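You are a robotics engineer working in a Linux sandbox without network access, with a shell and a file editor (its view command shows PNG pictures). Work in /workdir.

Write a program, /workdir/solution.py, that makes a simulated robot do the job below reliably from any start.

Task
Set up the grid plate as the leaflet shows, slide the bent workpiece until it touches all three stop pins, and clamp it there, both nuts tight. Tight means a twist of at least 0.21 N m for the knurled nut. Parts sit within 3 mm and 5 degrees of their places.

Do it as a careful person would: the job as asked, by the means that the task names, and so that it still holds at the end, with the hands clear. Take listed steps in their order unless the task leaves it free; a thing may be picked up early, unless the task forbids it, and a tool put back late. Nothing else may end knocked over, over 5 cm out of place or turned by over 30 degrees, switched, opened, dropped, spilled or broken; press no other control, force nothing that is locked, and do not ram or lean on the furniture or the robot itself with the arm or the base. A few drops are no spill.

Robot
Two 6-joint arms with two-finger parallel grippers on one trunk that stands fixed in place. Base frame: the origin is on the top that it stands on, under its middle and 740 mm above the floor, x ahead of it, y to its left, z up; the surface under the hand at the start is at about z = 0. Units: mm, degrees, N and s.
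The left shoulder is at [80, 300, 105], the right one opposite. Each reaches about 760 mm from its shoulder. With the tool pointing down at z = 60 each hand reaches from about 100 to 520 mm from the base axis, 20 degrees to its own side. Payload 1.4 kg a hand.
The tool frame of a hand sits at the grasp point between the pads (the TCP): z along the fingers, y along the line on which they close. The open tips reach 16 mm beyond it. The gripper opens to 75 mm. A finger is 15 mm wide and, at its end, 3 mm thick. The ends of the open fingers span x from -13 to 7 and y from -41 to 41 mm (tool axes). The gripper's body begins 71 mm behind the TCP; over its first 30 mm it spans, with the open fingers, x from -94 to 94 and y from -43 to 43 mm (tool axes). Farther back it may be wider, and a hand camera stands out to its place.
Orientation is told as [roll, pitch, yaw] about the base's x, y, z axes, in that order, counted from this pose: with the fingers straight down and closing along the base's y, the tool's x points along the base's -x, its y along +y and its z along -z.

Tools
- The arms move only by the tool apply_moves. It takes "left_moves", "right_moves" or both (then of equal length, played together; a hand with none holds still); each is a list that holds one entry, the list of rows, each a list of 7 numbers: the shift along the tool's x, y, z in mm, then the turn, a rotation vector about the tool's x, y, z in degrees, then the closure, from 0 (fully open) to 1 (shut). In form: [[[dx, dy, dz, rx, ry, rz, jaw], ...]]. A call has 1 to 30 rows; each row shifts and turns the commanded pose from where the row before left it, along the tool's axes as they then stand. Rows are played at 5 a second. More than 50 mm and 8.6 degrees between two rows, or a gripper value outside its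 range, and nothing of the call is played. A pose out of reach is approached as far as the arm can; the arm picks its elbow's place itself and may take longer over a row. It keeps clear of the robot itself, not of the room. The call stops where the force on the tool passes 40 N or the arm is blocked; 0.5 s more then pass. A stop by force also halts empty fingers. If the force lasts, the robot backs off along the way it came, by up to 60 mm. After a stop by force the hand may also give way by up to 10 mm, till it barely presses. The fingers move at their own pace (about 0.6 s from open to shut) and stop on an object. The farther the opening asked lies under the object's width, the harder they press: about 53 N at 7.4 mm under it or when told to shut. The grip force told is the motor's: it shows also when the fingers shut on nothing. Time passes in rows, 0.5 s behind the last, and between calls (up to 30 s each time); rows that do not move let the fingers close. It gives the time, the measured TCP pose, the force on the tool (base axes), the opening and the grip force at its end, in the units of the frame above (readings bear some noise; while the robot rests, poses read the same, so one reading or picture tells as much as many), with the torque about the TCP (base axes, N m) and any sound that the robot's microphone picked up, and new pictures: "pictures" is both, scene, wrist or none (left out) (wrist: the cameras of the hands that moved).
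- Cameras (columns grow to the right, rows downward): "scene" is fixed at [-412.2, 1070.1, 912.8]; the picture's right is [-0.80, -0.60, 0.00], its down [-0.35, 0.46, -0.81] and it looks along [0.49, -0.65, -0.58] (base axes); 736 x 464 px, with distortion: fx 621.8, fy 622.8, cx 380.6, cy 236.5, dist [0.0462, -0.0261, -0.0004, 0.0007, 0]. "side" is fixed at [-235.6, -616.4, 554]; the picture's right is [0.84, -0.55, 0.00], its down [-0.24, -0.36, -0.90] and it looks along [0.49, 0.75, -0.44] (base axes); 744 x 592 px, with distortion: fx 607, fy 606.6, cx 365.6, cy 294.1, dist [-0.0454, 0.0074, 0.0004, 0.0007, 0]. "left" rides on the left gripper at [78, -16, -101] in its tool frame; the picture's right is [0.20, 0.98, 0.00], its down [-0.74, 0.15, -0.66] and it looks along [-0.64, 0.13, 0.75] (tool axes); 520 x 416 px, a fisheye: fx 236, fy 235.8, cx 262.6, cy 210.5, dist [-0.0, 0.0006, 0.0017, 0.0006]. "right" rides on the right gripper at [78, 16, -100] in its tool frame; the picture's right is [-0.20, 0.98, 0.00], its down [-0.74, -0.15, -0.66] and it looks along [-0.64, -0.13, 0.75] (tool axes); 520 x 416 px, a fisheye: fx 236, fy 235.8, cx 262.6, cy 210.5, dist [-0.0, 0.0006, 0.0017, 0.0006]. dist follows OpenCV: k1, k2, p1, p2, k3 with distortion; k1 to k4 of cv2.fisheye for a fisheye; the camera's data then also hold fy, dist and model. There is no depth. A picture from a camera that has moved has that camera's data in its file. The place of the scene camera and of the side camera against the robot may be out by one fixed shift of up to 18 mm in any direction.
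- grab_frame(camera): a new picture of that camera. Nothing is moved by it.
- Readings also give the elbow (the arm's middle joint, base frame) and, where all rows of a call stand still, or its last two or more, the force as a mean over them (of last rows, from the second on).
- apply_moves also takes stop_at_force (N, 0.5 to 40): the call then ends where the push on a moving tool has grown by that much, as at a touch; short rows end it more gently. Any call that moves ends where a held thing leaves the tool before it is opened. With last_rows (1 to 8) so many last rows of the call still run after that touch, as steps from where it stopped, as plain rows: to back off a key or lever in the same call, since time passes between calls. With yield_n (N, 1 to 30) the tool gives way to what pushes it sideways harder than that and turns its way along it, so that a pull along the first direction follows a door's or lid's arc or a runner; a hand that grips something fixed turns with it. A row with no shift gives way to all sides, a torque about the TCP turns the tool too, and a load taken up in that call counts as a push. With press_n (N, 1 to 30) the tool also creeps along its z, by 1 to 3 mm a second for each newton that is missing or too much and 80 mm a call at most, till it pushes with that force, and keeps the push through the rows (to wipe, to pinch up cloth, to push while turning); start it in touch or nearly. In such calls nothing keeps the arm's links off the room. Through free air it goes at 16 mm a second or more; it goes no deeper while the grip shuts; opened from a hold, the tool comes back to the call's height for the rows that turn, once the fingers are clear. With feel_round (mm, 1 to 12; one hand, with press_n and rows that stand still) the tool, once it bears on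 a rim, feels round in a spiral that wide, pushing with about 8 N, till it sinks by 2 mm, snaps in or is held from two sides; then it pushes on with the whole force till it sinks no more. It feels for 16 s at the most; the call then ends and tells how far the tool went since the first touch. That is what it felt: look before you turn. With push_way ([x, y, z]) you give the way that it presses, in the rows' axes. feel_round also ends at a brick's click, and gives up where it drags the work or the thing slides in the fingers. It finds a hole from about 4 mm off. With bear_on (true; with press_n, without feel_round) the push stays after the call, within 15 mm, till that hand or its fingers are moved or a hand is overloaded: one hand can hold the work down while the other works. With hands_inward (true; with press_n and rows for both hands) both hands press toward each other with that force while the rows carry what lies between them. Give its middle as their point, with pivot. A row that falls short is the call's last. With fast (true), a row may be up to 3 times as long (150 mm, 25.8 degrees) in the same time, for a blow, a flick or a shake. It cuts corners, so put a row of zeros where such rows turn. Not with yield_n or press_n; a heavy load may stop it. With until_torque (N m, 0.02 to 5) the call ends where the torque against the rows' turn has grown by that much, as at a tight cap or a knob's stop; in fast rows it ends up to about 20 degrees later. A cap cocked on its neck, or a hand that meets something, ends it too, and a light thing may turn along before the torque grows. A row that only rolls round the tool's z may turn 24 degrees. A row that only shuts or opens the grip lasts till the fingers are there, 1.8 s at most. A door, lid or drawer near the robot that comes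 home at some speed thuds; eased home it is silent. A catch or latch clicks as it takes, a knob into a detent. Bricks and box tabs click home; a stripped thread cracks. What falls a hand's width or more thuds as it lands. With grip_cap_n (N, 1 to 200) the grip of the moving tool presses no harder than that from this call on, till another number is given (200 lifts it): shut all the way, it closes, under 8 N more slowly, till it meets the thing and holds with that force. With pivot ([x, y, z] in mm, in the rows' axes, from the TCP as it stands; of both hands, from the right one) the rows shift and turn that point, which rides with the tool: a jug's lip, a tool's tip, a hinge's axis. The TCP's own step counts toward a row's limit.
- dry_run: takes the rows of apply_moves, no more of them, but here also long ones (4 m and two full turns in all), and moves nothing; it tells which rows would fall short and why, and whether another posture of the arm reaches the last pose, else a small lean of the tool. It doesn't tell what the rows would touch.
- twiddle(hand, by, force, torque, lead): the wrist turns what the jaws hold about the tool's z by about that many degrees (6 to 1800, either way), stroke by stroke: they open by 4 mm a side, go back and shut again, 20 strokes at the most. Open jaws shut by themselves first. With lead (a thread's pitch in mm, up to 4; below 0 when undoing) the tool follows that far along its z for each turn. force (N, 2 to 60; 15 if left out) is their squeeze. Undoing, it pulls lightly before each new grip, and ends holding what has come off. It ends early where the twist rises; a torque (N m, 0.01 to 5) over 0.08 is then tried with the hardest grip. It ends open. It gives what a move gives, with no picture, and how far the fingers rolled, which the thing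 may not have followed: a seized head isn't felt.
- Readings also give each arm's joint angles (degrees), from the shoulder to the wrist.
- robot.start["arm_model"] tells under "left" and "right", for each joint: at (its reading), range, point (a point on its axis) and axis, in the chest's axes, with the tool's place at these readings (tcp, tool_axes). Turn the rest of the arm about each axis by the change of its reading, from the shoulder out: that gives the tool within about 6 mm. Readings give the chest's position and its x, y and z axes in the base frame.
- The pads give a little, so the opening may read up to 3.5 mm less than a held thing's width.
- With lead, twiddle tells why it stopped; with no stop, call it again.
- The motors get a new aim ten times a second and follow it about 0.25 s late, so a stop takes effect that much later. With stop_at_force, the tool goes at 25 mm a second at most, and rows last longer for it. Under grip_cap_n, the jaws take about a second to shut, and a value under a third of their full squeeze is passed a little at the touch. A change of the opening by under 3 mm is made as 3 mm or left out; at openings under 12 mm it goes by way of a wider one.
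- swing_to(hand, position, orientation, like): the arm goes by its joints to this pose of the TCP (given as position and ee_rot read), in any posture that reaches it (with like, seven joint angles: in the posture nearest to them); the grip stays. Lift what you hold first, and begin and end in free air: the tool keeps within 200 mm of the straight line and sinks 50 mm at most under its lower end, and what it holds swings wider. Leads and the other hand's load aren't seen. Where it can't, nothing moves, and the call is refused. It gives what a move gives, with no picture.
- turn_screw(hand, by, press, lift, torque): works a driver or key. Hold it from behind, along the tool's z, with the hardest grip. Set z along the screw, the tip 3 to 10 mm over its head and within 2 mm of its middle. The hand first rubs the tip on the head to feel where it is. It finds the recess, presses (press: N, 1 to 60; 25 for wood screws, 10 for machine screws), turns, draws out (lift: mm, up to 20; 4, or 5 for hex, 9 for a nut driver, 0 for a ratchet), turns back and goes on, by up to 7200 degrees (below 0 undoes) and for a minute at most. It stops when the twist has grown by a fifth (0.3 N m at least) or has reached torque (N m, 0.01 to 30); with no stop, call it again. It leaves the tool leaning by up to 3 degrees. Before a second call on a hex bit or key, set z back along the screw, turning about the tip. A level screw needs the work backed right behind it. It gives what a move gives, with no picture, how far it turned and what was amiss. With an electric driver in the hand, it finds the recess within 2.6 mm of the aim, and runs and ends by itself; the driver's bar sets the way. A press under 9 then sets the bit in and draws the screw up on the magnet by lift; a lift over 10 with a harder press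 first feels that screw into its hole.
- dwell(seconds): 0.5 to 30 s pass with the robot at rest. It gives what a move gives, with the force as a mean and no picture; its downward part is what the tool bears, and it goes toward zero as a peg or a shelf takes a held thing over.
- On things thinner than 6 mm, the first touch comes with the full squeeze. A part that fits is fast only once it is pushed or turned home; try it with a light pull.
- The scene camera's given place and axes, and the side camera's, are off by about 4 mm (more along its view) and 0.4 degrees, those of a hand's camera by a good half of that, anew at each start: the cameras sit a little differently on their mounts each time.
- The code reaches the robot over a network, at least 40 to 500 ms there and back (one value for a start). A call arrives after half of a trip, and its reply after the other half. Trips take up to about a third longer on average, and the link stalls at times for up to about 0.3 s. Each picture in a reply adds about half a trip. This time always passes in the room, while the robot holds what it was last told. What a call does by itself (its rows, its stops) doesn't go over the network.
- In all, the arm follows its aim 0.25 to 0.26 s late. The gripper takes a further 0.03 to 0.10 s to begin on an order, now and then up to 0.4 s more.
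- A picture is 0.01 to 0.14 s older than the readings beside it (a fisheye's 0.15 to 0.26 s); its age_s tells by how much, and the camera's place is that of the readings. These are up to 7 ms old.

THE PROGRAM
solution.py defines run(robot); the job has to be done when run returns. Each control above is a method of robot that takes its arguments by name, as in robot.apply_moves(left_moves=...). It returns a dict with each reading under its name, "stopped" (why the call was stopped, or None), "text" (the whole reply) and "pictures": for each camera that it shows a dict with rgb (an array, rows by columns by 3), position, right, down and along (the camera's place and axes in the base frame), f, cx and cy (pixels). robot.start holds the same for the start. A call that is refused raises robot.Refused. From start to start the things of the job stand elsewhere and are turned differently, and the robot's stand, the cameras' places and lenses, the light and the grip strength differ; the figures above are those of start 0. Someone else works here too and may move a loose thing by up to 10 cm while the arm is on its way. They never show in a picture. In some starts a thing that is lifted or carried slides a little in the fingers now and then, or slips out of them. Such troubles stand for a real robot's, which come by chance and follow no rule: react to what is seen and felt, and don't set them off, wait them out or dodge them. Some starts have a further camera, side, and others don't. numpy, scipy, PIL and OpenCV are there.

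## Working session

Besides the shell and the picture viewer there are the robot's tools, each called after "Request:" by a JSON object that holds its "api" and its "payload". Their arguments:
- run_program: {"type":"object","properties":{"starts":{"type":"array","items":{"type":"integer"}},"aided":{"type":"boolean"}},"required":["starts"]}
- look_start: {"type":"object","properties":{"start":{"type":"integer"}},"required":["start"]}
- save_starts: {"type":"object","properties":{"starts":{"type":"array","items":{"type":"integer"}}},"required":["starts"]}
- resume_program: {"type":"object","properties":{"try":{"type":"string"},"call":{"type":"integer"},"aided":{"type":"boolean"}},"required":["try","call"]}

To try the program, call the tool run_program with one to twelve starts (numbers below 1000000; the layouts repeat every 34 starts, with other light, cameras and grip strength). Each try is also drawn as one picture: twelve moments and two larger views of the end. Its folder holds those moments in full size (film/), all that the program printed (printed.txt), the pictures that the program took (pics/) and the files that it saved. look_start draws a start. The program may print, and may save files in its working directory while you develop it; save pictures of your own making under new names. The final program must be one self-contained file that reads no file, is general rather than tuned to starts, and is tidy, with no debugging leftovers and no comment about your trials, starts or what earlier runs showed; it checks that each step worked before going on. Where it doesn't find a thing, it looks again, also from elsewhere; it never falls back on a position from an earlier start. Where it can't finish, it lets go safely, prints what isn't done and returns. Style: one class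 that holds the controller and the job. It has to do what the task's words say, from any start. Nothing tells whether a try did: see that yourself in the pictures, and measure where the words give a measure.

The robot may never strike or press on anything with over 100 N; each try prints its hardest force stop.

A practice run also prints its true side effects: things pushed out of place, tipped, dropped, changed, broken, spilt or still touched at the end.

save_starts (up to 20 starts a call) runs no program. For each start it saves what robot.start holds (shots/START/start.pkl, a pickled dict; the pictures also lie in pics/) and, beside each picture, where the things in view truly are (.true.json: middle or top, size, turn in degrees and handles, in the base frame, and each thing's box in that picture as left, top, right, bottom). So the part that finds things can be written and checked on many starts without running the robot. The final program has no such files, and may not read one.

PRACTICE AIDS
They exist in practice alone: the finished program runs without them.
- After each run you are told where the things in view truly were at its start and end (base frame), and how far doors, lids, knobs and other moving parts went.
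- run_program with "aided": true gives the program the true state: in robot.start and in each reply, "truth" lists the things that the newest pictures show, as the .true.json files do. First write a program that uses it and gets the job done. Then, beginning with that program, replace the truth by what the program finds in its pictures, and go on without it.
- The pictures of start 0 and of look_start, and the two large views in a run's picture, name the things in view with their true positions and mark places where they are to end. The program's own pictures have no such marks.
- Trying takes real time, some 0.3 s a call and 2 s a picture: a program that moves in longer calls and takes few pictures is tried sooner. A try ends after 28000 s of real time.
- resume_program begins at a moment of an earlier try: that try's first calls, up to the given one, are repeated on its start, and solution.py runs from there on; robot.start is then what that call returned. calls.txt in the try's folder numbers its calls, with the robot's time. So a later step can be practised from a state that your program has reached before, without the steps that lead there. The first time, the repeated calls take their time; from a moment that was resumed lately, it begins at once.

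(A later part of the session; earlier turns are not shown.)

```bash
cd /workdir && sed -n 145,223p src/b_see.py; cat src/b_umap.py src/b_vjob.py
```

```text
    rim = np.array([[x, y, 0] for x in np.linspace(-1, 1, 13) for y in np.linspace(-1, 1, 9) if max(abs(x), abs(y)) == 1])
    green = np.where(view.free, view.mat * 2.0 - 1, 0).astype(np.float32)
    mark = np.where(view.free, (view.hue[..., 0] > 0.3) * 2.0 - 1, 0).astype(np.float32)
    out = []
    for quarter in range(4):
        for at in GRID.values():
            frame = pose(turn(Z, 90 * quarter), fix.holes[len(fix.holes) // 2]) @ pose(position=-at)
            camera = np.linalg.inv(frame) @ fix.camera
            strays = (np.abs(place(np.linalg.inv(frame), fix.holes)[:, :2]) > PLATE_HALF).any(1).sum()
            outside = sample(green, project(view, rim * [*PLATE_HALF + 14, 0], camera))
            inside = sample(green, project(view, rim * [*PLATE_HALF - 12, 0], camera))
            marked = sample(mark, project(view, CORNER_MARK, camera)).sum()
            score = np.maximum(outside, 0).sum() - 2 * np.maximum(inside, 0).sum() - 4 * strays + 2 * marked
            out.append((score, camera))
    return sorted(out, key=lambda entry: -entry[0])


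def solid(at, half, radius=0.0):
    """An upright prism in its own frame: a box, with its upright edges grown by a radius, so also a cylinder."""
    return Record(at=at, half=np.asarray(half, float), radius=radius)


def gap(shape, points):
    """The signed distance of points from a solid, or from a patch of the bench map with its height."""
    if hasattr(shape, "distances"):
        flat, z = on_map(shape.distances, points), points[..., 2] - shape.height
        return np.hypot(np.maximum(flat, 0), np.maximum(z, 0)) + np.minimum(np.maximum(flat, z), 0)
    local = np.abs((points - shape.at[..., None, :3, 3]) @ shape.at[..., :3, :3]) - shape.half
    x, y, z = np.moveaxis(local, -1, 0)
    flat = np.hypot(np.maximum(x, 0), np.maximum(y, 0)) + np.minimum(np.maximum(x, y), 0) - shape.radius
    return np.hypot(np.maximum(flat, 0), np.maximum(z, 0)) + np.minimum(np.maximum(flat, z), 0)


def shade_of(view, shapes):
    """The mask of the pixels that look at solids."""
    height, width = view.rgb.shape[:2]
    ways, hit = rays(view, np.stack(np.meshgrid(np.arange(2, width, 4), np.arange(2, height, 4)), -1)), False
    for shape in shapes:
        eye, half = (view.camera[:3, 3] - shape.at[:3, 3]) @ shape.at[:3, :3], shape.half + shape.radius * (X + Y)
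        ends = np.array([-half - eye, half - eye])[:, None, None] / (ways @ shape.at[:3, :3] + 1e-9)
        enter, leave = ends.min(0).max(-1), ends.max(0).min(-1)
        hit = hit | (enter > 0) & (enter < leave)
    return cv2.resize(hit.view(np.uint8), (width, height), interpolation=cv2.INTER_NEAREST) > 0


def hand_balls(width):
    """Balls (x, y, z, radius) in the tool's frame that stand for the hand in collision checks."""
    balls, half = [], max(50, width / 2 + 38)
    for depth in (0, 7, 14, 22, 31, 42, 55, 68):
        front, back, thick = finger_slice(depth)
        count = int((front - back) / 11) + 2
        for x, out in zip(np.linspace(front, back, count), np.linspace(thick, max(3, thick / 2), count)):
            balls += [(x, sign * (width / 2 + y), 16 - depth, 0.05 * depth) for sign in (1, -1) for y in (0, out)]
    balls += [(x, y, -62 - (x + 85) / 7, 9) for x in np.linspace(-85, -4, 6) for y in np.linspace(-41, 41, 6)]
    balls += [(x, y, -78, 15) for x in (-66, -44, -22) for y in (15 - half, half - 15)]
    balls += [(x, y, -104, 13) for x in (30, 56, 81) for y in (-24, 0, 24)]
    balls += [(-44, 0, z, 36) for z in (-110, -140, -170)]
    return np.array(balls)


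def arm_solids(side, q):
    """An arm's foot, shoulder, upper arm, forearm, wrist and hand."""
    tool, joints, _ = chain(side, q)
    swing = turn(Z, q[..., 0])
    upper, fore, wrist = (swing @ turn(Y, q[..., 1:n].sum(-1)) for n in (2, 3, 4))
    return [solid(pose(position=joints[..., 0, :] * [1, 1, 0]), (0, 0, 70), 37),
            solid(pose(swing, joints[..., 1, :]) @ pose(position=(-10, 0, 0)), (30, 26, 42), 16),
            solid(pose(upper, joints[..., 1:3, :].mean(-2)), (32, 42, 160)),
            solid(pose(fore, joints[..., 2, :]) @ pose(position=(125, 0, 50)), (155, 48, 45)),
            solid(pose(wrist, joints[..., 4, :]), (50, 36, 60)),
            solid(tool @ pose(position=(0, 0, -95)), (95, 70, 42)),
            solid(tool @ pose(position=(-20, 0, -20)), (30, 55, 38))]


MAST = [solid(pose(), (0, 0, 58), 52), solid(pose(), (0, 0, 110), 37),
        solid(pose(turn(Y, -22), (-90, 0, 320)), (0, 0, 260), 32)]

FEET = MAST[:1] + [solid(pose(position=(60, 300 * side, 0)), (38, 102, 3)) for side in (1, -1)]
HAND_EXTREMES = np.array([(x, 0, z, 1) for x, z in ((6.15, 16), (-3.5, 16), (-91, -55), (94, -98), (81, -117))]).T


CELL, MAP_LOW, MAP_HIGH = 4.0, np.array([-160.0, -900]), np.array([880.0, 900])
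CELLS = np.stack(np.broadcast_arrays(np.arange(MAP_LOW[0], MAP_HIGH[0], CELL),
                                     np.arange(MAP_LOW[1], MAP_HIGH[1], CELL)[:, None], 0.0), -1)
LEVELS = (5, 24)
LEAFLET_HALF, LEAFLET_LEAN, RACK_HALF = 210.0, 32.0, np.array([84.0, 60, 23])
CLUTTER_HEIGHT, BIN_HEIGHT = 62.0, 130.0


def disc(radius):
    return cv2.getStructuringElement(cv2.MORPH_ELLIPSE, (2 * round(radius / CELL) + 1,) * 2)


def cells_near(point, reach):
    low, high = (np.maximum((point[:2] + way - MAP_LOW) / CELL, 0).astype(int) for way in (-reach, reach))
    return CELLS[low[1]:high[1], low[0]:high[0]]


def grown(mask, radius):
    return cv2.dilate(mask.view(np.uint8), disc(radius)) > 0


def opened(mask, radius):
    return grown(~grown(~mask, radius), radius)


def islands(mask):
    """The connected patches of a map, each with its middle and its length."""
    count, labels = cv2.connectedComponents(mask.view(np.uint8))
    for island in (labels == k for k in range(1, count)):
        yield island, CELLS[island].mean(0), max(cv2.minAreaRect(CELLS[island][:, :2].astype(np.float32))[1])


def footprint(shapes, margin):
    """The cells of the bench map that lie within a margin of some solids."""
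    mask = np.zeros(CELLS.shape[:2], bool)
    for shape in shapes:
        near = np.abs(CELLS[..., :2] - shape.at[:2, 3]).max(-1) < np.linalg.norm(shape.half) + shape.radius + margin
        mask[near] |= np.minimum(gap(shape, CELLS[near] + Z), gap(shape, CELLS[near] + 20 * Z)) < margin
    return mask


def on_map(layer, points):
    cell = np.clip((points[..., :2] - MAP_LOW) / CELL, 0, np.array(layer.shape[::-1]) - 1)
    return map_coordinates(layer, [cell[..., 1], cell[..., 0]], order=1)


def overhead(views, cells, colours):
    """For each colour, how much the pictures show it at each cell on average, and how much they do at the most."""
    total, most, weight = np.zeros((2, len(colours), *cells.shape[:2]), np.float32), 0, 1e-3
    for view in views:
        pixels, sight = project(view, cells), cells - view.camera[:3, 3]
        distance = np.linalg.norm(sight, axis=-1)
        seen = (sample(view.free.view(np.uint8), pixels) > 0) & (sight[..., 2] < -0.33 * distance)
        shown = seen * np.array([sample(tint(view, colour), pixels) for colour in colours])
        total[0] += shown * (300 / distance) ** 2
        total[1], weight = np.maximum(total[1], shown), weight + seen * (300 / distance) ** 2
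    return dict(zip(colours, total[0] / weight)), dict(zip(colours, total[1]))


def best_fit(terms, spots, headings):
    """The level pose, of those at spots with headings, at which patterns of points meet the highest values on maps."""
    poses = pose(turn(Z, headings), spots[:, None]).reshape(-1, 4, 4)
    scores = sum(on_map(layer.astype(np.float32), place(poses, points)).mean(1) for layer, points in terms) / len(terms)
    return poses[scores.argmax()], scores.max()


def dots(xs, ys):
    return np.array([[x, y, 0.0] for x in xs for y in ys])


def find_leaflet(clear, white):
    """The leaflet on its stand: a white face that leans back from a straight foot with free bench before and beside it."""
    soft = cv2.GaussianBlur(clear.astype(np.float32), (0, 0), 6)
    behind = cv2.blur(white * ~clear, (25, 25)) > 0.1
    edge = ~clear & grown(clear, 4) & behind & (np.abs(soft - 0.5) < 0.15)
    if not edge.any():
        return []
    back = heading(-np.stack(np.gradient(soft)[::-1], -1)[edge])
    along = np.linspace(-200, 200, 21)
    terms = [(clear, dots((-3, -7), along)), (~clear, dots((2, 6), along)), (white, dots((20, 60, 100), along[::2])),
             (clear, dots((10, 25), (-222, -216, 216, 222)))]
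    foot, score = best_fit(terms, CELLS[edge], back[:, None] + np.arange(-4, 5))
    face = solid(foot @ pose(turn(Y, LEAFLET_LEAN)) @ pose(position=(56, 0, 160)), (60, LEAFLET_HALF + 6, 165))
    return [face] if score > 0.7 else []


def find_rack(taken, black):
    """The low black block beside the plate."""
    heart = ~grown(~taken | (black < 0.4), 44) & (cv2.blur(taken.astype(np.float32), (70, 70)) < 0.55)
    if not heart.any():
        return []
    rim = np.array([[x, y, 0] for x in np.linspace(-1, 1, 9) for y in np.linspace(-1, 1, 7) if max(abs(x), abs(y)) == 1])
    terms = [(layer, rim * (RACK_HALF + side * step)) for layer, side in ((taken, -1), (~taken, 1)) for step in (2, 6)]
    at, score = best_fit(terms, CELLS[heart][:3000], np.arange(0, 180, 3)[None])
    return [solid(at, RACK_HALF)] if score > 0.75 else []


def patch(mask, height):
    """Cells of the bench map that things of at most some height stand on."""
    outside, inside = (cv2.distanceTransform(m.view(np.uint8), cv2.DIST_L2, 5) for m in (~mask, mask))
    return Record(distances=CELL * np.minimum(outside - inside - 1, 500), height=height)


def silhouettes(view, kind, at, centre, step, half):
    """A part's silhouette on a level grid round a centre: that of its own colour, and that of its other pieces."""
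    masks, eye = np.zeros((2, 2 * half + 1, 2 * half + 1), np.float32), view.camera[:3, 3]
    pieces = [(colour, place(at, corners) - eye) for colour, corners in kind.pieces]
    for colour, ways in sorted(pieces, key=lambda piece: -np.linalg.norm(piece[1].mean(0))):
        ring = cv2.convexHull((8 * ((cast(view, ways, centre[2]) - centre)[:, :2] / step + half)).astype(np.int32))
        for mask, own in zip(masks, (True, False)):
            cv2.fillConvexPoly(mask, ring, float((colour == kind.colour) == own), cv2.LINE_4, 3)
    return masks


def match(views, kind, centre, trials, slack=8):
    """Shifts each trial pose over the bench to where its silhouette covers the part's colour best. Gives scores up to 1."""
    step, half = max(kind.size / 36, 1.0), 28
    span = step * np.arange(-half - slack, half + slack + 1)
    grid = centre + np.stack(np.broadcast_arrays(span, span[:, None], 0.0), -1)
    gain, shown = 0, 0.15
    for view in views:
        pixels = project(view, grid)
        seen = sample(view.free.astype(np.float32), pixels)
        layers = np.array([seen * sample(tint(view, colour), pixels) for colour in (kind.colour, "any")] + [seen])
        windows = np.lib.stride_tricks.sliding_window_view(layers, (3, 2 * half + 1, 2 * half + 1))[0]
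        own, rest = np.stack([silhouettes(view, kind, at, centre, step, half) for at in trials], 1)
        ring, area = maximum_filter(own, (1, 9, 9)) - own, (own + rest).sum((1, 2)) + 1
        patterns = np.stack([2 * own - ring, 1.5 * rest, -own - 0.5 * rest], 1).reshape(len(trials), -1) / area[:, None]
        fit = (patterns @ windows.reshape(-1, patterns.shape[1]).T).reshape(len(trials), *windows.shape[:2])
        gain = gain + (fit + maximum_filter(fit, (1, 3, 3))) / 2
        shown = shown + (seen[slack:-slack, slack:-slack] * (own + rest)).sum((1, 2)) / area
    rows, columns = np.unravel_index(gain.reshape(len(trials), -1).argmax(1), gain.shape[1:])
    shifts = step * np.c_[columns - slack, rows - slack, 0 * rows]
    return gain.max((1, 2)) / np.maximum(shown, 0.8), shifted(np.array(trials), shifts)


# The leaflet: each part, the hole that it goes to, and its place from there in the plate's frame.
FIXTURE = [Record(kind=kind, hole=hole, at=pose(position=GRID[hole] + offset)) for kind, holes, offset in (
    (PAD, ("C3", "E3", "D2"), (0, 0, -PEG_LENGTH)), (PIN, ("B3", "C4", "E4"), (0, 0, -PEG_LENGTH)),
    (WORKPIECE, ("D3",), (-2, -13, 15)), (SLEEVE, STUDS, (0, 0, 0)), (STRAP, STUDS, (0, 0, 17)),
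    (NUT, STUDS, (0, 0, 27))) for hole in holes]
OFF_THE_PINS = np.array([7.0, -8, 0])
THREAD_PITCH, THREAD_LENGTH = 1.25, 7.5
# The last joint is a spring: trailing its aim by TIGHT_LAG it twists with about 0.45 N m, by LEAST_LAG with 0.3 N m.
TIGHT_LAG, LEAST_LAG = 3.5, 2.5
```

```bash
cd /workdir && cat src/c_arm.py src/d_cal.py src/e_plan.py
```

```text
class Fixturer:
    """Drives both arms, keeps a model of the bench and does the job."""

    def __init__(self, robot):
        self.robot = robot
        self.arms = [self.new_arm(name) for name in SIDE]
        self.plate, self.busy, self.missed = None, None, {}
        self.parts, self.furniture, self.leaflet, self.rack = [], [], [], []
        self.clear, self.bin, self.known, self.ground = np.zeros((4, *CELLS.shape[:2]), bool)

    # ---- Arms

    def new_arm(self, name):
        start = self.robot.start
        tool = read_pose(start, name)
        q = joints_for(SIDE[name], tool)
        mount = np.linalg.inv(tool) @ camera_pose(start["pictures"][name])
        return Record(name=name, side=SIDE[name], q=q, aim=q.copy(), slack=0.0, jaw=0.0, force=np.zeros(3),
                      width=start[name + "_width"], given_mount=mount, mount=mount, errors=ERROR_MEAN.copy(),
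                      base=np.eye(4), sightings=[], held=None)

    def note(self, arm, tool):
        q = joints_for(arm.side, tool)
        arm.slack = np.clip(arm.slack + (q[0] - arm.q[0]) / JOINT_PLAY, -1, 1)
        arm.q = q

    def take_reply(self, reply):
        self.reply = reply
        for arm in self.arms:
            self.note(arm, read_pose(reply, arm.name))
            arm.width = reply[arm.name + "_width"]
            arm.force = np.array(reply.get(arm.name + "_mean force", reply[arm.name + "_wrist_force"]))
        return reply

    def joints(self, arm):
        return arm.q + joint_errors(arm.errors, arm.q, arm.slack)

    def tool(self, arm, q=None):
        return arm.base @ chain(arm.side, self.joints(arm) if q is None else q)[0] @ pose(position=arm.errors[12] * Z)

    def solve(self, arm, tool):
        return joints_for(arm.side, np.linalg.inv(arm.base) @ tool @ pose(position=-arm.errors[12] * Z))

    def aims(self, arm, path):
        """Commands that lead each moving joint by its friction and play, and leave the others slack."""
        at, way, slack, out = self.joints(arm), np.zeros(6), arm.slack, [arm.aim]
        for q in path:
            moving = np.abs(q - at) > 0.05
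            way, at = np.where(moving, np.sign(q - at), way), np.where(moving, q, at)
            slack = way[0] or slack
            out.append(at + way * FRICTION - joint_errors(arm.errors, at - arm.errors[:6], slack))
        return np.array(out), way

    def play(self, paths, free=True, **options):
        """Moves arms along (arm, joint path) pairs of equal length. Tells why they stopped short, if they did."""
        plans = [(arm, *self.aims(arm, path)) for arm, path in paths]
        limits = (135, 24) if options.get("fast") else (45, 8)
        cuts = np.max([row_lengths(steps_between(chain(arm.side, aims)[0]), *limits) for arm, aims, _ in plans], 0)
        clock = np.concatenate([[0]] + [k + np.linspace(0, 1, int(cut) + 2)[1:] for k, cut in enumerate(cuts)])
        for first in range(0, len(clock) - 1, 30):
            moves = {}
            for arm, aims, _ in plans:
                part = resample(aims, np.arange(len(aims)), clock[first:first + 31])
                moves[arm.name + "_moves"] = [[[*step, arm.jaw] for step in steps_between(chain(arm.side, part)[0]).tolist()]]
                arm.aim = part[-1]
            stopped = self.take_reply(self.robot.apply_moves(pictures="none", **moves, **options))["stopped"]
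            if stopped:
                for arm, _, _ in plans:
                    arm.aim = arm.q.copy()
                return stopped
        for arm, _, way in plans if free else ():
            surplus = arm.aim - arm.q - way * FRICTION
            beyond = np.sign(surplus) * np.maximum(np.abs(surplus) - np.where(way, 0.35, FRICTION + 0.1), 0)
            arm.aim = arm.aim - beyond - 0.3 * np.abs(way) * (surplus - beyond)
        return None

    def sweep(self, arm, stations, rows=0):
        """A path by the joints through stations, gentle at both ends."""
        stations = [self.joints(arm), *stations]
        fine = np.vstack([np.linspace(a, b, 24, endpoint=False) for a, b in zip(stations, stations[1:])] + [stations[-1]])
        clock = np.r_[0, np.cumsum(row_lengths(steps_between(self.tool(arm, fine)), 32, 6.5) + 1e-6)]
        rows = max(rows, int(clock[-1]) + 3)
        speed = np.minimum(np.minimum(np.arange(rows) + 1, np.arange(rows, 0, -1)), 3)
        return resample(fine, clock, np.cumsum(speed) / speed.sum() * clock[-1])

    def line(self, arm, goal, step, start=None):
        """The joint path that takes the tool straight to a pose, in steps of so many mm."""
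        start = self.tool(arm) if start is None else start
        change = as_change(np.linalg.inv(start) @ goal)
        rows = int(max(np.linalg.norm(change[:3]) / step, np.linalg.norm(change[3:]) / 4)) + 1
        return self.solve(arm, np.array([start @ nudge(change * (k + 1) / rows) for k in range(rows)]))

    def glide(self, arm, goal, step=8, free=True, **options):
        """Takes the tool straight to a pose, as far as that is in reach."""
        path = self.line(arm, goal, step)
        path = path[np.cumprod(self.reachable(arm, path, -1)) > 0]
        return self.play([(arm, path)], free, **options) if len(path) else "out of reach"

    def settle(self, arm, goal, point=(0, 0, 0), within=0.6, tries=7):
        """Brings a point of the tool to where it lies at a near pose. Each joint that moves adds scatter, so few do."""
        weight = np.array([1, 1, 0.6, 0.9, 0.9, 0.5])
        for _ in range(tries):
            q = self.joints(arm)
            _, joints, axes = chain(arm.side, q)
            tool, joints = self.tool(arm), place(arm.base, joints)
            at = place(tool, np.asarray(point, float))
            miss = weight * np.r_[place(goal, np.asarray(point, float)) - at, as_change(goal @ np.linalg.inv(tool))[3:]]
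            if np.linalg.norm(miss[:2]) < within and np.linalg.norm(miss) < 2 * within:
                return True
            effect = weight[:, None] * np.vstack([np.radians(np.cross(axes, at - joints)).T, axes.T])
            choices = []
            for code in range(1, 64):
                used = effect * (code >> np.arange(6) & 1)
                change = np.linalg.solve(used.T @ used + 0.01 * np.eye(6), used.T @ miss)
                choices.append((np.sum((miss - used @ change) ** 2) + np.sum((JOINT_SCATTER * used) ** 2), code, change))
            self.play([(arm, [q + min(choices)[2]])])
        return False

    def set_jaw(self, arm, width, rows):
        """Opens or shuts the fingers over so many rows, the arm at rest; with no rows, during its next move."""
        jaws = np.linspace(1 - arm.width / 75, 1 - width / 75, rows + 1)[1:].clip(0, 1)
        arm.jaw = float(np.clip(1 - width / 75, 0, 1))
        if rows:
            moves = {arm.name + "_moves": [[[0] * 6 + [jaw] for jaw in jaws.tolist()]]}
            self.take_reply(self.robot.apply_moves(pictures="none", **moves))

    def look(self, arm):
        picture = self.robot.grab_frame(camera=arm.name)["pictures"][arm.name]
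        self.note(arm, camera_pose(picture) @ np.linalg.inv(arm.given_mount))
        return Record(arm=arm, rgb=picture["rgb"], q=arm.q, slack=arm.slack, width=arm.width,
                      lens=(picture["f"], picture["fy"], picture["cx"], picture["cy"], *picture["dist"]),
                      others=[(other, other.q) for other in self.arms])

    # ---- Calibration

    def camera(self, arm, q, slack, errors=None):
        errors = arm.errors if errors is None else errors
        tool = base_error(arm.side, errors) @ chain(arm.side, q + joint_errors(errors, q, slack))[0]
        return tool @ nudge([0, 0, errors[12], *errors[9:12]]) @ arm.mount

    def develop(self, view):
        """Adds to a picture its colours, the camera's pose and the mask of what the hand leaves in sight."""
        arm = view.arm
        logs = np.log(view.rgb * arm.gains + 4, dtype=np.float32)
        soft = np.log(cv2.GaussianBlur(view.rgb * arm.gains, (0, 0), 1.1) + 4)
        view.light, view.hue = logs.mean(2), soft[..., ::2] - soft[..., 1:2]
        view.mat = np.linalg.norm(view.hue - MAT_HUE, axis=-1) < 0.17
        view.grey = (np.linalg.norm(view.hue, axis=-1) < 0.22) & ~view.mat
        view.tints, view.camera = {}, nudge([0, 0, 0, *arm.errors[9:12]]) @ arm.mount
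        rows, columns = np.indices(view.mat.shape)
        view.lit = (np.hypot(columns - view.lens[2], rows - view.lens[3]) < 254) & (np.minimum(rows, columns) > 1)
        view.free = view.lit & ~cover(view, hand_pieces(view.width), 3)
        view.camera = self.camera(arm, view.q, view.slack)
        view.mat_light = np.median(view.light[view.mat & view.free]) if (view.mat & view.free).sum() > 500 else np.log(70)
        return view

    def learn_camera(self, arm, views):
        """Finds a camera's colour cast from the hand's grey, and its true place from the open fingers."""
        mean = np.mean([view.rgb for view in views], 0).astype(np.float32)
        grey = mean[370:410, 230:290].mean((0, 1))
        arm.gains = grey.mean() / grey
        image = cv2.GaussianBlur(np.sqrt(mean * arm.gains), (0, 0), 0.7)
        image = image.mean(2) + 2 * np.abs(image[..., 1] - image[..., 0])
        half, depth = views[0].width / 2, np.arange(2, 32, 2.0)
        edges = [np.c_[6.15 + 0 * depth, half + 3.05 + 0.143 * depth + 0.0015 * depth ** 2, 16 - depth],
                 np.linspace([4.7, half, 16], [-2, half, 16], 5),
                 np.linspace([6.15, half + 1.1, 16], [6.15, half + 2, 16], 3),
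                 np.c_[-3.5 - 1.4 * depth, half + 0 * depth, 16 - 1.593 * depth - 0.011 * depth ** 2]]
        points, normals = [], []
        for sign in (1, -1):
            inner = project(views[0], np.array([0, sign * (half + 5), -8]), arm.mount)
            for edge in edges:
                pixels = project(views[0], edge * [1, sign, 1], arm.mount)
                normal = unit(np.gradient(pixels, axis=0)[:, ::-1] * [1, -1])
                points.append(edge * [1, sign, 1])
                normals.append(normal * np.sign((pixels.mean(0) - inner) @ normal.mean(0)))
        points, normals, shift = np.vstack(points), np.vstack(normals), np.zeros(3)
        for reach in (14, 8, 5, 3, 2, 2):
            pixels = project(views[0], points - shift, arm.mount)
            along = np.arange(-reach - 1, reach + 1.1, 0.5)
            profile = sample(image, pixels[:, None] + normals[:, None] * along[:, None])
            rise = profile[:, 4:] - profile[:, :-4]
            best = np.clip(rise.argmax(1), 1, rise.shape[1] - 2)
            around = np.take_along_axis(rise, best[:, None] + [-1, 0, 1], 1).T
            seen = pixels + normals * (along[best + 2] + 0.5 * peak_offset(*around))[:, None]
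            weight = np.clip(around[1] / 1.5, 0, 1) * (around[1] > 0.4)
            shift = least_squares(
                lambda x: np.r_[weight * ((project(views[0], points - x, arm.mount) - seen) * normals).sum(1), 0.05 * x],
                shift, loss="cauchy", f_scale=max(0.4, reach / 4)).x
        arm.mount = shifted(arm.mount, shift)

    def add_sighting(self, view, fix):
        spread = 0.3 ** 2 * np.linalg.inv(fix.jacobian.T @ fix.jacobian) + np.diag([0.8] * 3 + [0.22] * 3) ** 2
        view.arm.sightings.append(Record(q=view.q, slack=view.slack, pivot=fix.pivot, camera=fix.camera,
                                         weight=np.linalg.cholesky(np.linalg.inv(spread)).T))

    def calibrate(self):
        """Fits both arms' errors and the plate's place to all sightings of the plate."""
        def plate_at(x):
            return pose(turn(Z, x[2]), [x[0], x[1], PLATE_TOP])

        def misses(x):
            out = []
            for arm, errors in zip(self.arms, x[3:].reshape(2, -1)):
                out.append((errors - ERROR_MEAN) / ERROR_SPREAD)
                if arm.sightings:
                    q, slack, pivot, camera, weight = stacks[arm.name]
                    holes = shifted(plate_at(x), -HOLE_DEPTH_SEEN * Z) @ pivot
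                    seen = self.camera(arm, q, slack, errors) @ np.linalg.inv(camera) @ pivot
                    out.append(np.einsum("nij,nj->ni", weight, as_change(np.linalg.inv(holes) @ seen)).ravel())
            return np.concatenate(out)

        stacks = {arm.name: [np.array([getattr(s, key) for s in arm.sightings])
                             for key in ("q", "slack", "pivot", "camera", "weight")] for arm in self.arms}
        guess = np.concatenate([self.plate[:2, 3], [heading(self.plate[:3, 0])], *[arm.errors for arm in self.arms]])
        fit = least_squares(misses, guess, loss="soft_l1", f_scale=2.5, ftol=1e-4)
        self.plate = plate_at(fit.x)
        for arm, errors in zip(self.arms, fit.x[3:].reshape(2, -1)):
            arm.errors, arm.base = errors, base_error(arm.side, errors)
        return fit

    def sight_plate(self, view):
        """Uses a picture for the calibration if it shows enough of the plate. Gives the holes' fit."""
        arm = view.arm
        view.camera = self.camera(arm, view.q, view.slack)
        expected = None if self.plate is None else np.linalg.inv(self.plate) @ view.camera
        if arm.sightings:
            if sample(view.free.astype(np.float32), project(view, HOLES, expected)).sum() < 7:
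                return None
            fix = track_holes(view, expected, HOLES, (14, 5, 3) if len(arm.sightings) < 5 else (6, 3))
        else:
            fix = lock_lattice(view)
            if fix is None:
                return None
            names = name_holes(view, fix)
            if expected is not None:
                names = [entry for entry in names if np.trace(entry[1][:3, :3].T @ expected[:3, :3]) > 2.7]
            if len(names) < 2 or names[0][0] < max(12, names[1][0] + 6):
                return None
            fix = track_holes(view, names[0][1], HOLES, (4, 3))
        if fix is None or len(fix.holes) < 7 or fix.miss > 0.7:
            return None
        if self.plate is None:
            self.plate = view.camera @ np.linalg.inv(fix.camera)
        self.add_sighting(view, fix)
        self.calibrate()
        view.camera = self.camera(arm, view.q, view.slack)
        return fix

    # ---- Planning

    def obstacles(self, arm, ignore=None):
        """Everything that an arm has to keep clear of, but for the bench top, the plate and its own links."""
        shapes = MAST + self.furniture + arm_solids(-arm.side, mirrored(-arm.side, PARK))
        if self.plate is not None:
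            shapes += [solid(self.plate @ pose(position=GRID[name]), (0, 0, STUD_HEIGHT), 4) for name in STUDS]
        for part in self.parts:
            if part is not ignore and part.grip is None:
                shapes += part_solids(part)
        return shapes

    def clearance(self, arm, q, width, shapes, load=None):
        """For each row of joint angles, the gap to the bench top or the plate, and that to all else."""
        tool, joints = self.tool(arm, q), chain(arm.side, q)[1]
        balls = hand_balls(width) if load is None else np.vstack([hand_balls(width), load])
        points, radii = place(tool, balls[:, :3]), balls[:, 3]
        beside = np.min([(gap(link, points) - radii).min(1) for link in arm_solids(arm.side, q)[:3]], 0)
        links = [joints[:, 2] + (joints[:, 3] - joints[:, 2]) * share for share in (0, 0.25, 0.5, 0.75, 1)]
        links += [joints[:, 1] + (joints[:, 2] - joints[:, 1]) * share for share in (0.5, 0.75)] + [joints[:, 4]]
        links, thick = np.stack(links, 1), np.array([55, 55, 52, 48, 42, 48, 48, 45])
        below = np.minimum((points[..., 2] - radii).min(1), (links[..., 2] - thick).min(1))
        if self.plate is not None:
            below = np.minimum(below, (gap(self.plate_solid(), points) - radii).min(1))
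        middle = place(tool, np.array([[0, 0, -70.0]]))
        span = np.linalg.norm(balls[:, :3] - [0, 0, -70], axis=1).max() + 60
        for shape in shapes:
            near = gap(shape, middle)[:, 0] < span
            beside = np.minimum(beside, (gap(shape, links) - thick).min(1))
            if near.any():
                beside[near] = np.minimum(beside[near], (gap(shape, points[near]) - radii).min(1))
        return below, beside

    def plate_solid(self):
        return solid(shifted(self.plate, -PLATE_TOP * Z), (*PLATE_HALF, PLATE_TOP))

    def reachable(self, arm, q, spare=2.0):
        read = q - arm.errors[:6]
        with np.errstate(invalid="ignore"):
            return ((read > JOINT_LOW + spare) & (read < JOINT_HIGH - spare)).all(-1) & (q[..., 2] > -62)

    def route(self, arm, goal):
        """Stations of a free way by the joints to a goal, or None."""
        start, shapes = self.joints(arm), self.obstacles(arm)
        width = max(arm.width, 75 * (1 - arm.jaw))
        load = arm.held and load_balls(arm.held)
        ends = np.minimum(*self.clearance(arm, np.array([start, goal]), width, shapes, load))
        known = {}

        def free(a, b):
            key = a.tobytes() + b.tobytes()
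            if key not in known:
                q = np.linspace(a, b, int(np.abs((b - a) * [2, 2, 2, 1.4, 1, 0.6]).max() / 4) + 2)
                away = [np.abs((q - end) * [5, 5, 5, 4, 3, 1]).max(1) for end in (start, goal)]
                need = np.minimum(TRAVEL_GAP, np.minimum(ends[0] + 0.15 * away[0], ends[1] + 0.15 * away[1]) - 1.5)
                known[key] = self.reachable(arm, q[1:-1], 0).all() and (
                    np.minimum(*self.clearance(arm, q, width, shapes, load)) > need).all()
            return known[key]

        def ways_up(q):
            lifts = [q + [0, -lean, -bend, 0, 0, 0] for lean, bend in ((4, 3), (10, 3), (5, 14), (22, 0))]
            return lifts + [np.array([q[0], -12, 14, -12, q[4] / 2, q[5]]), np.array([q[0], -12, 14, -30, 0, q[5]])]

        options = [[]] + [[q] for q in ways_up(start) + ways_up(goal)]
        options += [[a, b] for a in ways_up(start) for b in ways_up(goal)]
        options.sort(key=lambda via: effort(np.diff([start, *via, goal], axis=0)).sum())
        for via in options:
            stations = [start, *via, goal]
            if all(free(a, b) for a, b in zip(stations, stations[1:])):
                return stations[1:]
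        return None

    def travel(self, arm, goal):
        """Takes an arm to joint angles through free air. Tells whether it got there."""
        for other in self.arms:
            if other is not arm and not self.park(other):
                return False
        self.busy = arm
        return self.go(arm, goal)

    def go(self, arm, goal):
        stations = self.route(arm, goal)
        if stations is None or self.play([(arm, self.sweep(arm, stations))]):
            return False
        return np.abs(self.joints(arm) - goal).max() < 3

    def park(self, arm):
        goal = mirrored(arm.side, PARK)
        return np.abs(arm.q + arm.errors[:6] - goal).max() < 5 or self.go(arm, goal)

    def view_poses(self, arm, target, distance, rate):
        """Free poses from which a hand's camera sees a point, best first. rate(lines of sight, joints) is their cost."""
        turns = np.array(np.meshgrid(np.arange(-180, 180, 15), np.arange(-60, 36, 12), np.arange(-45, 46, 15))).reshape(3, -1)
        rotations = turn(Z, turns[0]) @ turn(Y, turns[1]) @ turn(X, turns[2]) @ DOWN
        spot = place(arm.mount, distance * unit(np.array([0, -0.42, 1])))
        tools = pose(rotations, target - rotations @ spot)
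        q = self.solve(arm, tools)
        good = self.reachable(arm, q, 4)
        q, eyes = q[good], (tools[good] @ arm.mount)[:, :3, 3]
        order = np.argsort(rate(unit(target - eyes), q) + 0.1 * effort(q - self.joints(arm)))
        shapes, load = self.obstacles(arm), arm.held and load_balls(arm.held)
        for batch in np.split(order, range(24, len(order), 24)):
            room = np.minimum(*self.clearance(arm, q[batch], 75 * (1 - arm.jaw), shapes, load))
            sight = np.linspace(eyes[batch], target - 45 * unit(target - eyes[batch]), 12, axis=1)
            open_view = np.min([gap(shape, sight).min(1) for shape in shapes + arm_solids(arm.side, q[batch])[:3]], 0)
            yield from q[batch[(room > 12) & (open_view > 10)]]

    def look_at(self, arm, target, distances, rate):
        """A picture of a point from a fitting pose, or None."""
        for distance in distances:
            for _, q in zip(range(4), self.view_poses(arm, target, distance, rate)):
                if self.travel(arm, q):
                    return self.develop(self.look(arm))
        return None

    def look_from(self, slant, point, distances, earlier=()):
        """A picture of a point at about a slant from above, from another side than earlier ones. None if no arm gets there."""
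        def rate(sight, q):
            same = [np.maximum(sight @ unit(point - view.camera[:3, 3]) - 0.7, 0) for view in earlier]
            return ((np.degrees(np.arccos(-sight[:, 2])) - slant) / 16) ** 2 + np.abs(q[:, 4]) / 40 + 20 * sum(same)

        def remoteness(arm):
            return abs(np.hypot(point[0] - 60, point[1] - 300 * arm.side) - 280) - 40 * (arm is self.busy)

        for arm in sorted(self.arms, key=remoteness):
            self.set_jaw(arm, 75, 0)
            view = self.look_at(arm, point, distances, rate)
            if view is not None:
                return view
        return None
```

```bash
cd /workdir && cat src/f_find.py src/f_grasp.py
```

```text
    # ---- Finding things

    def bare(self, view, but=None):
        """A picture without the robot, the leaflet and the parts that are known."""
        shapes = MAST + self.leaflet
        for arm, q in view.others:
            shapes += arm_solids(arm.side, q + arm.errors[:6])[:3 if arm is view.arm else None]
        pieces = [piece for part in self.parts if part is not but for piece in part_pieces(part)]
        pieces += [place(self.plate, GRID[name] + lathe((3, 0), (3, STUD_HEIGHT))) for name in STUDS]
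        out = masked(view, shade_of(view, shapes) | cover(view, pieces, 3))
        darker = cv2.morphologyEx(cv2.GaussianBlur(view.light, (0, 0), 1), cv2.MORPH_BLACKHAT, np.ones((61, 61)))
        on_plate = cover(view, [place(self.plate, box((*-PLATE_HALF, -PLATE_TOP), (*PLATE_HALF, 0)))])
        out.tints = {"black": tint(view, "black") * np.where(on_plate, ramp(darker, 0.5, 0.9), 1)}
        return out

    def supports(self, but=None):
        """The solids on which a part could come to rest."""
        return self.rack + [self.plate_solid()] + [
            part_solids(part)[0] for part in self.parts if part is not but and part.home and part.kind in (PAD, WORKPIECE)]

    def trials(self, kind, view, point, leaning):
        """Poses in which a picture would show a part at a point, each with a handicap for being unlikely."""
        turns = [(stance[:3, :3], 0.01 * k + 0.005 * cost * bool(k)) for k, (stance, cost) in enumerate(kind.stances)]
        if leaning:
            axes, tilts = ([Y], (25, 45, 65, 115, 135)) if kind.closing is None else ([X, -X, Y, -Y], (18,))
            turns += [(turn(axis, tilt), 0.06) for axis in axes for tilt in tilts]
        floors = {0.0} | {round(shape.at[2, 3] + shape.half[2]) for shape in self.supports() if gap(shape, point[None])[0] < 45}
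        out = []
        for rotation, handicap in turns:
            even = kind.closing is None and abs(rotation[2, 2]) > 0.99
            for turned in turn(Z, np.arange(0, 360, 360 if even else 15)) @ rotation:
                lowest = (kind.corners @ turned[2]).min()
                out += [(turned, floor - lowest, handicap) for floor in floors]
        if kind in (PAD, PIN) and PLATE_TOP in floors:
            out.append((np.eye(3), PLATE_TOP - PEG_LENGTH, -0.02))
        return [(pose(turned, cast(view, point - view.camera[:3, 3], z + turned[2] @ kind.middle) - turned @ kind.middle), handicap)
                for turned, z, handicap in out]

    def stands(self, part):
        """Whether a part could be at a pose: on free ground, not inside anything, and borne by something."""
        corners, centre, supports = place(part.at, part.kind.corners), middle(part), self.supports()
        lowest = corners[:, 2].min()
        if not on_map(self.ground.view(np.uint8), centre[None])[0]:
            return False
        if abs(lowest - PLATE_TOP + PEG_LENGTH) < 1 and part.kind in (PAD, PIN):
            return np.linalg.norm(place(self.plate, HOLES) - centre * (X + Y) - PLATE_TOP * Z, axis=1).min() < 8
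        under = np.array([[*centre[:2], lowest - 1]])
        bearers = [shape for shape in supports if not (part.kind.colour == "black" and shape in self.rack)]
        return (min(gap(shape, corners[corners[:, 2] > lowest + 4]).min() for shape in supports) > -4
                and (lowest < 2 or min(gap(shape, under)[0] for shape in bearers) < 0))

    def explain(self, views, kinds, point, leaning=False):
        """The kinds and poses that explain what the pictures show at a point, as parts with a score, best first."""
        def worth(view):
            sight = point - view.camera[:3, 3]
            around = project(view, point + dots((-0.4, 0, 0.4), (-0.4, 0, 0.4)) * kinds[0].size)
            return sample(view.free.astype(np.float32), around).mean() ** 2 * np.maximum(-sight[2], 0) / np.linalg.norm(sight) ** 2.5

        views = sorted(views, key=worth, reverse=True)[:4]
        views = [view for view in views if worth(view) >= 0.3 * worth(views[0])]
        out = []
        for kind in kinds:
            poses, handicaps = zip(*self.trials(kind, views[0], point, leaning))
            out += [new_part(kind, at, score - handicap) for score, at, handicap in zip(*match(views, kind, point, poses), handicaps)]
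        return filter(self.stands, sorted(out, key=lambda guess: -guess.score))

    def spots(self, views, colours, cells):
        """For each colour, the points at which the pictures agree on a patch of it, the clearest first."""
        out = {colour: [] for colour in colours}
        ground = on_map(self.ground.view(np.uint8), cells) > 0
        plate, rack = (on_map(footprint(shapes, 6).view(np.uint8), cells) > 0 for shapes in ([self.plate_solid()], self.rack))
        allowed = {"black": ~rack, "steel": ~grown(plate | rack, 12)}
        for level in LEVELS:
            points = cells + level * Z
            mean, _ = overhead(views, points, colours + ["mat"])
            for colour in colours:
                size = 9.0 if colour == "steel" else 1.3
                shown = mean[colour] * ramp(mean["mat"], 0.6, 0.35) * ground * allowed.get(colour, 1)
                peak = cv2.GaussianBlur(shown, (0, 0), size) - cv2.GaussianBlur(shown, (0, 0), 4 * size)
                found = (peak > 0.17 + 0.25 * plate * (colour == "black")) & (peak == cv2.dilate(peak, disc(6 * size)))
                out[colour] += zip(peak[found], points[found])
        return {colour: [point for _, point in sorted(found, key=lambda entry: -entry[0])] for colour, found in out.items()}

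    def recognise(self, views, kinds, cells=CELLS, but=None):
        """Parts that the pictures show and that are not known yet, of some kinds and their like in colour, best first."""
        views, found = [self.bare(view, but) for view in views], []
        for colour, points in self.spots(views, list(dict.fromkeys(kind.colour for kind in kinds)), cells).items():
            like, left = [kind for kind in KINDS if kind.colour == colour], views
            for point in points[:20]:
                if not any(sample(view.free * tint(view, colour), project(view, point[None]))[0] > 0.2 for view in left):
                    continue
                guess = next(self.explain(left, like, point), None)
                if colour != "black" and (guess is None or guess.score < 0.45):
                    guess = next(self.explain(left, like, point, True), None)
                if guess and guess.score > 0.15:
                    found.append(guess)
                    left = [masked(view, cover(view, part_pieces(guess), 3)) for view in left]
        return sorted(found, key=lambda guess: -guess.score)

    def map_bench(self, views):
        """Finds where the bench is clear, the leaflet, the rack, the bin, and the ground on which parts can be."""
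        (mean, most), (_, higher) = (overhead(views, CELLS + level * Z, ("mat", "white", "black", "brass")) for level in LEVELS)
        self.clear = (most["mat"] > 0) & (higher["mat"] > 0)
        known = footprint(FEET + [self.plate_solid()], 8)
        self.leaflet = find_leaflet((most["mat"] > 0) | known, mean["white"]) or self.leaflet
        self.rack = find_rack((most["mat"] == 0) & ~known, mean["black"]) or self.rack
        self.bin = grown(opened(mean["brass"] > 0.5, 32), 24) & ~self.clear
        self.known = footprint(FEET + [self.plate_solid()] + self.rack + self.leaflet, 12)
        large = [island for island, _, length in islands(opened(~self.clear & ~self.known, 8)) if length > 260]
        self.ground = ~grown(np.any(large + [self.bin], 0), 12) & ~footprint(FEET + self.leaflet, 6)

    def map_clutter(self, height=CLUTTER_HEIGHT):
        """Takes all that is neither clear nor known for an obstacle."""
        self.known |= footprint([shape for part in self.parts for shape in part_solids(part)], 14)
        rest = opened(~self.clear & ~self.known, 4)
        self.furniture = self.leaflet + self.rack + [patch(rest, height), patch(self.bin, BIN_HEIGHT)]

    # ---- Choosing grasps

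    def sunk(self, kind, at):
        """How far a part at a pose has to rise to come out of a hole or off a stud."""
        local = np.linalg.inv(self.plate) @ at
        name = min(GRID, key=lambda name: np.linalg.norm((GRID[name] - local[:3, 3])[:2]))
        if np.linalg.norm((GRID[name] - local[:3, 3])[:2]) > 5 or local[2, 2] < 0.9:
            return 0.0
        return max(0.0, (STUD_HEIGHT if name in STUDS and kind.bores else 0) - local[2, 3])

    def stop(self, kind, at, cost=0.0, name=None):
        """A place where a part can be taken or left."""
        among_pins = kind is WORKPIECE and at[2, 3] > PLATE_TOP
        return Record(at=at, cost=cost, name=name, rise=LIFT + (28 if among_pins else self.sunk(kind, at)))

    def relays(self, part):
        """Places to leave a part so as to take it anew: spare holes, and free spots on the bench."""
        kind, stops = part.kind, []
        shapes = self.obstacles(self.arms[0], part) + arm_solids(1, PARK)[:1]
        if kind in (PAD, PIN):
            for name in ("A1", "A3", "A5", "D5", "G1", "G3", "G5"):
                at = self.plate @ pose(position=GRID[name] - PEG_LENGTH * Z)
                if min(gap(shape, place(at, 20 * Z[None]))[0] for shape in shapes) > 18:
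                    stops.append(self.stop(kind, at, 2.5, name))
        spots = np.array([[x, y, 12.0] for x in range(60, 521, 20) for y in range(-700, 701, 20)])
        room = np.min([gap(shape, spots) for shape in shapes + [self.plate_solid()]], 0)
        room = room - np.linalg.norm(kind.corners - kind.middle, axis=1).max()
        spots, room = spots[room > 20], room[room > 20]
        wishes = [middle(part), self.plate[:3, 3], (200, 0, 0), (380, 0, 0)]
        wishes += [(x, y * side, 0) for x, y in ((260, 130), (330, 300), (230, 480)) for side in (1, -1)]
        chosen = {np.argmin(np.linalg.norm(spots - wish, axis=1) - 3 * np.minimum(room, 60)) for wish in wishes if len(spots)}
        for k in sorted(chosen):
            for stance, cost in kind.stances:
                even = kind.closing is None and abs(stance[2, 2]) > 0.9
                for yaw in range(0, 360, 360 if even else 30):
                    at = pose(turn(Z, yaw)) @ stance
                    at = shifted(at, (spots[k] - place(at, kind.middle)) * [1, 1, 0])
                    stops.append(self.stop(kind, at, cost + 2 * ramp(room[k], 50, 20)))
        return stops

    def rate_reach(self, arm, kind, stop, grasps):
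        """The tool poses for each spin of a part and each grasp, and their costs as far as reach and the bench go."""
        tools = (stop.at @ kind.spins)[:, None] @ grasps
        cost = np.full(tools.shape[:2], np.inf, np.float32)
        likely = (tools[..., 2, 2] < -0.45) & (np.abs(tools[..., 2, 1]) < 0.3)
        likely[likely] = (tools[likely][:, 2] @ HAND_EXTREMES).min(1) > 0.5
        tools_left = tools[likely]
        q = self.solve(arm, tools_left)
        read = q - arm.errors[:6]
        spare = np.minimum(np.minimum(read - JOINT_LOW, JOINT_HIGH - read).min(1), q[:, 2] + 62)
        lean = np.degrees(np.arcsin(np.abs(tools_left[:, 2, :2])))
        rated = (2 * ramp(spare, 14, 3) + (lean[:, 0] / 40) ** 2 + lean[:, 1] / 8 + np.abs(q[:, 4]) / 90
                 + np.abs(q[:, 5]) / 200 + ramp(q[:, 2], 0, -60))
        cost[likely] = np.where(spare > 3, rated, np.inf)
        return tools, cost

    def rate_room(self, arm, kind, stop, tools, shapes):
        """The further cost of tool poses for how near the hand comes to things there and on its ways in and out."""
        ways = np.array([tools, shifted(tools, stop.rise * Z), (tools + hover(tools)) / 2, hover(tools)])
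        q = self.solve(arm, ways)
        good = self.reachable(arm, q).all(0)
        cost = np.full(len(tools), np.inf)
        if good.any():
            gaps = self.clearance(arm, q[:, good].reshape(-1, 6), kind.width + JAW_ROOM, shapes)
            below, beside = np.reshape(gaps, (2, len(ways), -1)).min(1)
            cost[good] = np.where((below > 0.5) & (beside > 1.5), 1.5 * ramp(below, 3, 0.5) + 6 * ramp(beside, 14, 1.5) ** 2, np.inf)
        return cost

    def plan(self, part, goal, holder=None):
        """The next step on the cheapest chain of carries to a goal: the arm, the stop and the tool's pose there.
        That is a grasp, or, for a part in a hand, where to leave it. None if there is no such chain."""
        kind = part.kind
        grasps, grasp_costs = kind.grasps, kind.grasp_costs + 4
        if holder:
            grasps, grasp_costs = np.concatenate([grasps, [np.linalg.inv(part.grip)]]), np.r_[grasp_costs, np.inf]
        stops = [goal] + ([] if holder else [self.stop(kind, part.at, np.inf)])
        shapes = [self.obstacles(arm, part) for arm in self.arms]
        checked, costs, best = {}, [], None
        for enough in (13 if holder is None else 6, np.inf):
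            costs += [[self.rate_reach(arm, kind, stop, grasps)[1].min(0) for arm in self.arms] for stop in stops[len(costs):]]
            table = np.array(costs)
            if kind is NUT:
                table[0][:, np.abs(grasps[:, 2, 2]) < 0.998] = np.inf
            for _ in range(1500):
                for key, (cost, _) in checked.items():
                    table[key] = cost
                total, steps = cheapest_chain(table, np.array([stop.cost for stop in stops]), grasp_costs,
                                              holder and self.arms.index(holder))
                doubtful = [key for key in steps if key not in checked]
                if total > enough or not doubtful:
                    break
                for key in doubtful:
                    stop, arm = stops[key[0]], self.arms[key[1]]
                    tools, cost = (a[:, 0] for a in self.rate_reach(arm, kind, stop, grasps[key[2], None]))
                    left = np.isfinite(cost)
                    cost[left] += self.rate_room(arm, kind, stop, tools[left], shapes[key[1]])
                    checked[key] = cost.min(), tools[cost.argmin()]
            if steps and not doubtful:
                best = Record(arm=self.arms[steps[0][1]], stop=stops[steps[0][0]], tool=checked[steps[0]][1], cost=total)
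            if best and total <= enough:
                break
            stops += self.relays(part)
        return best
```

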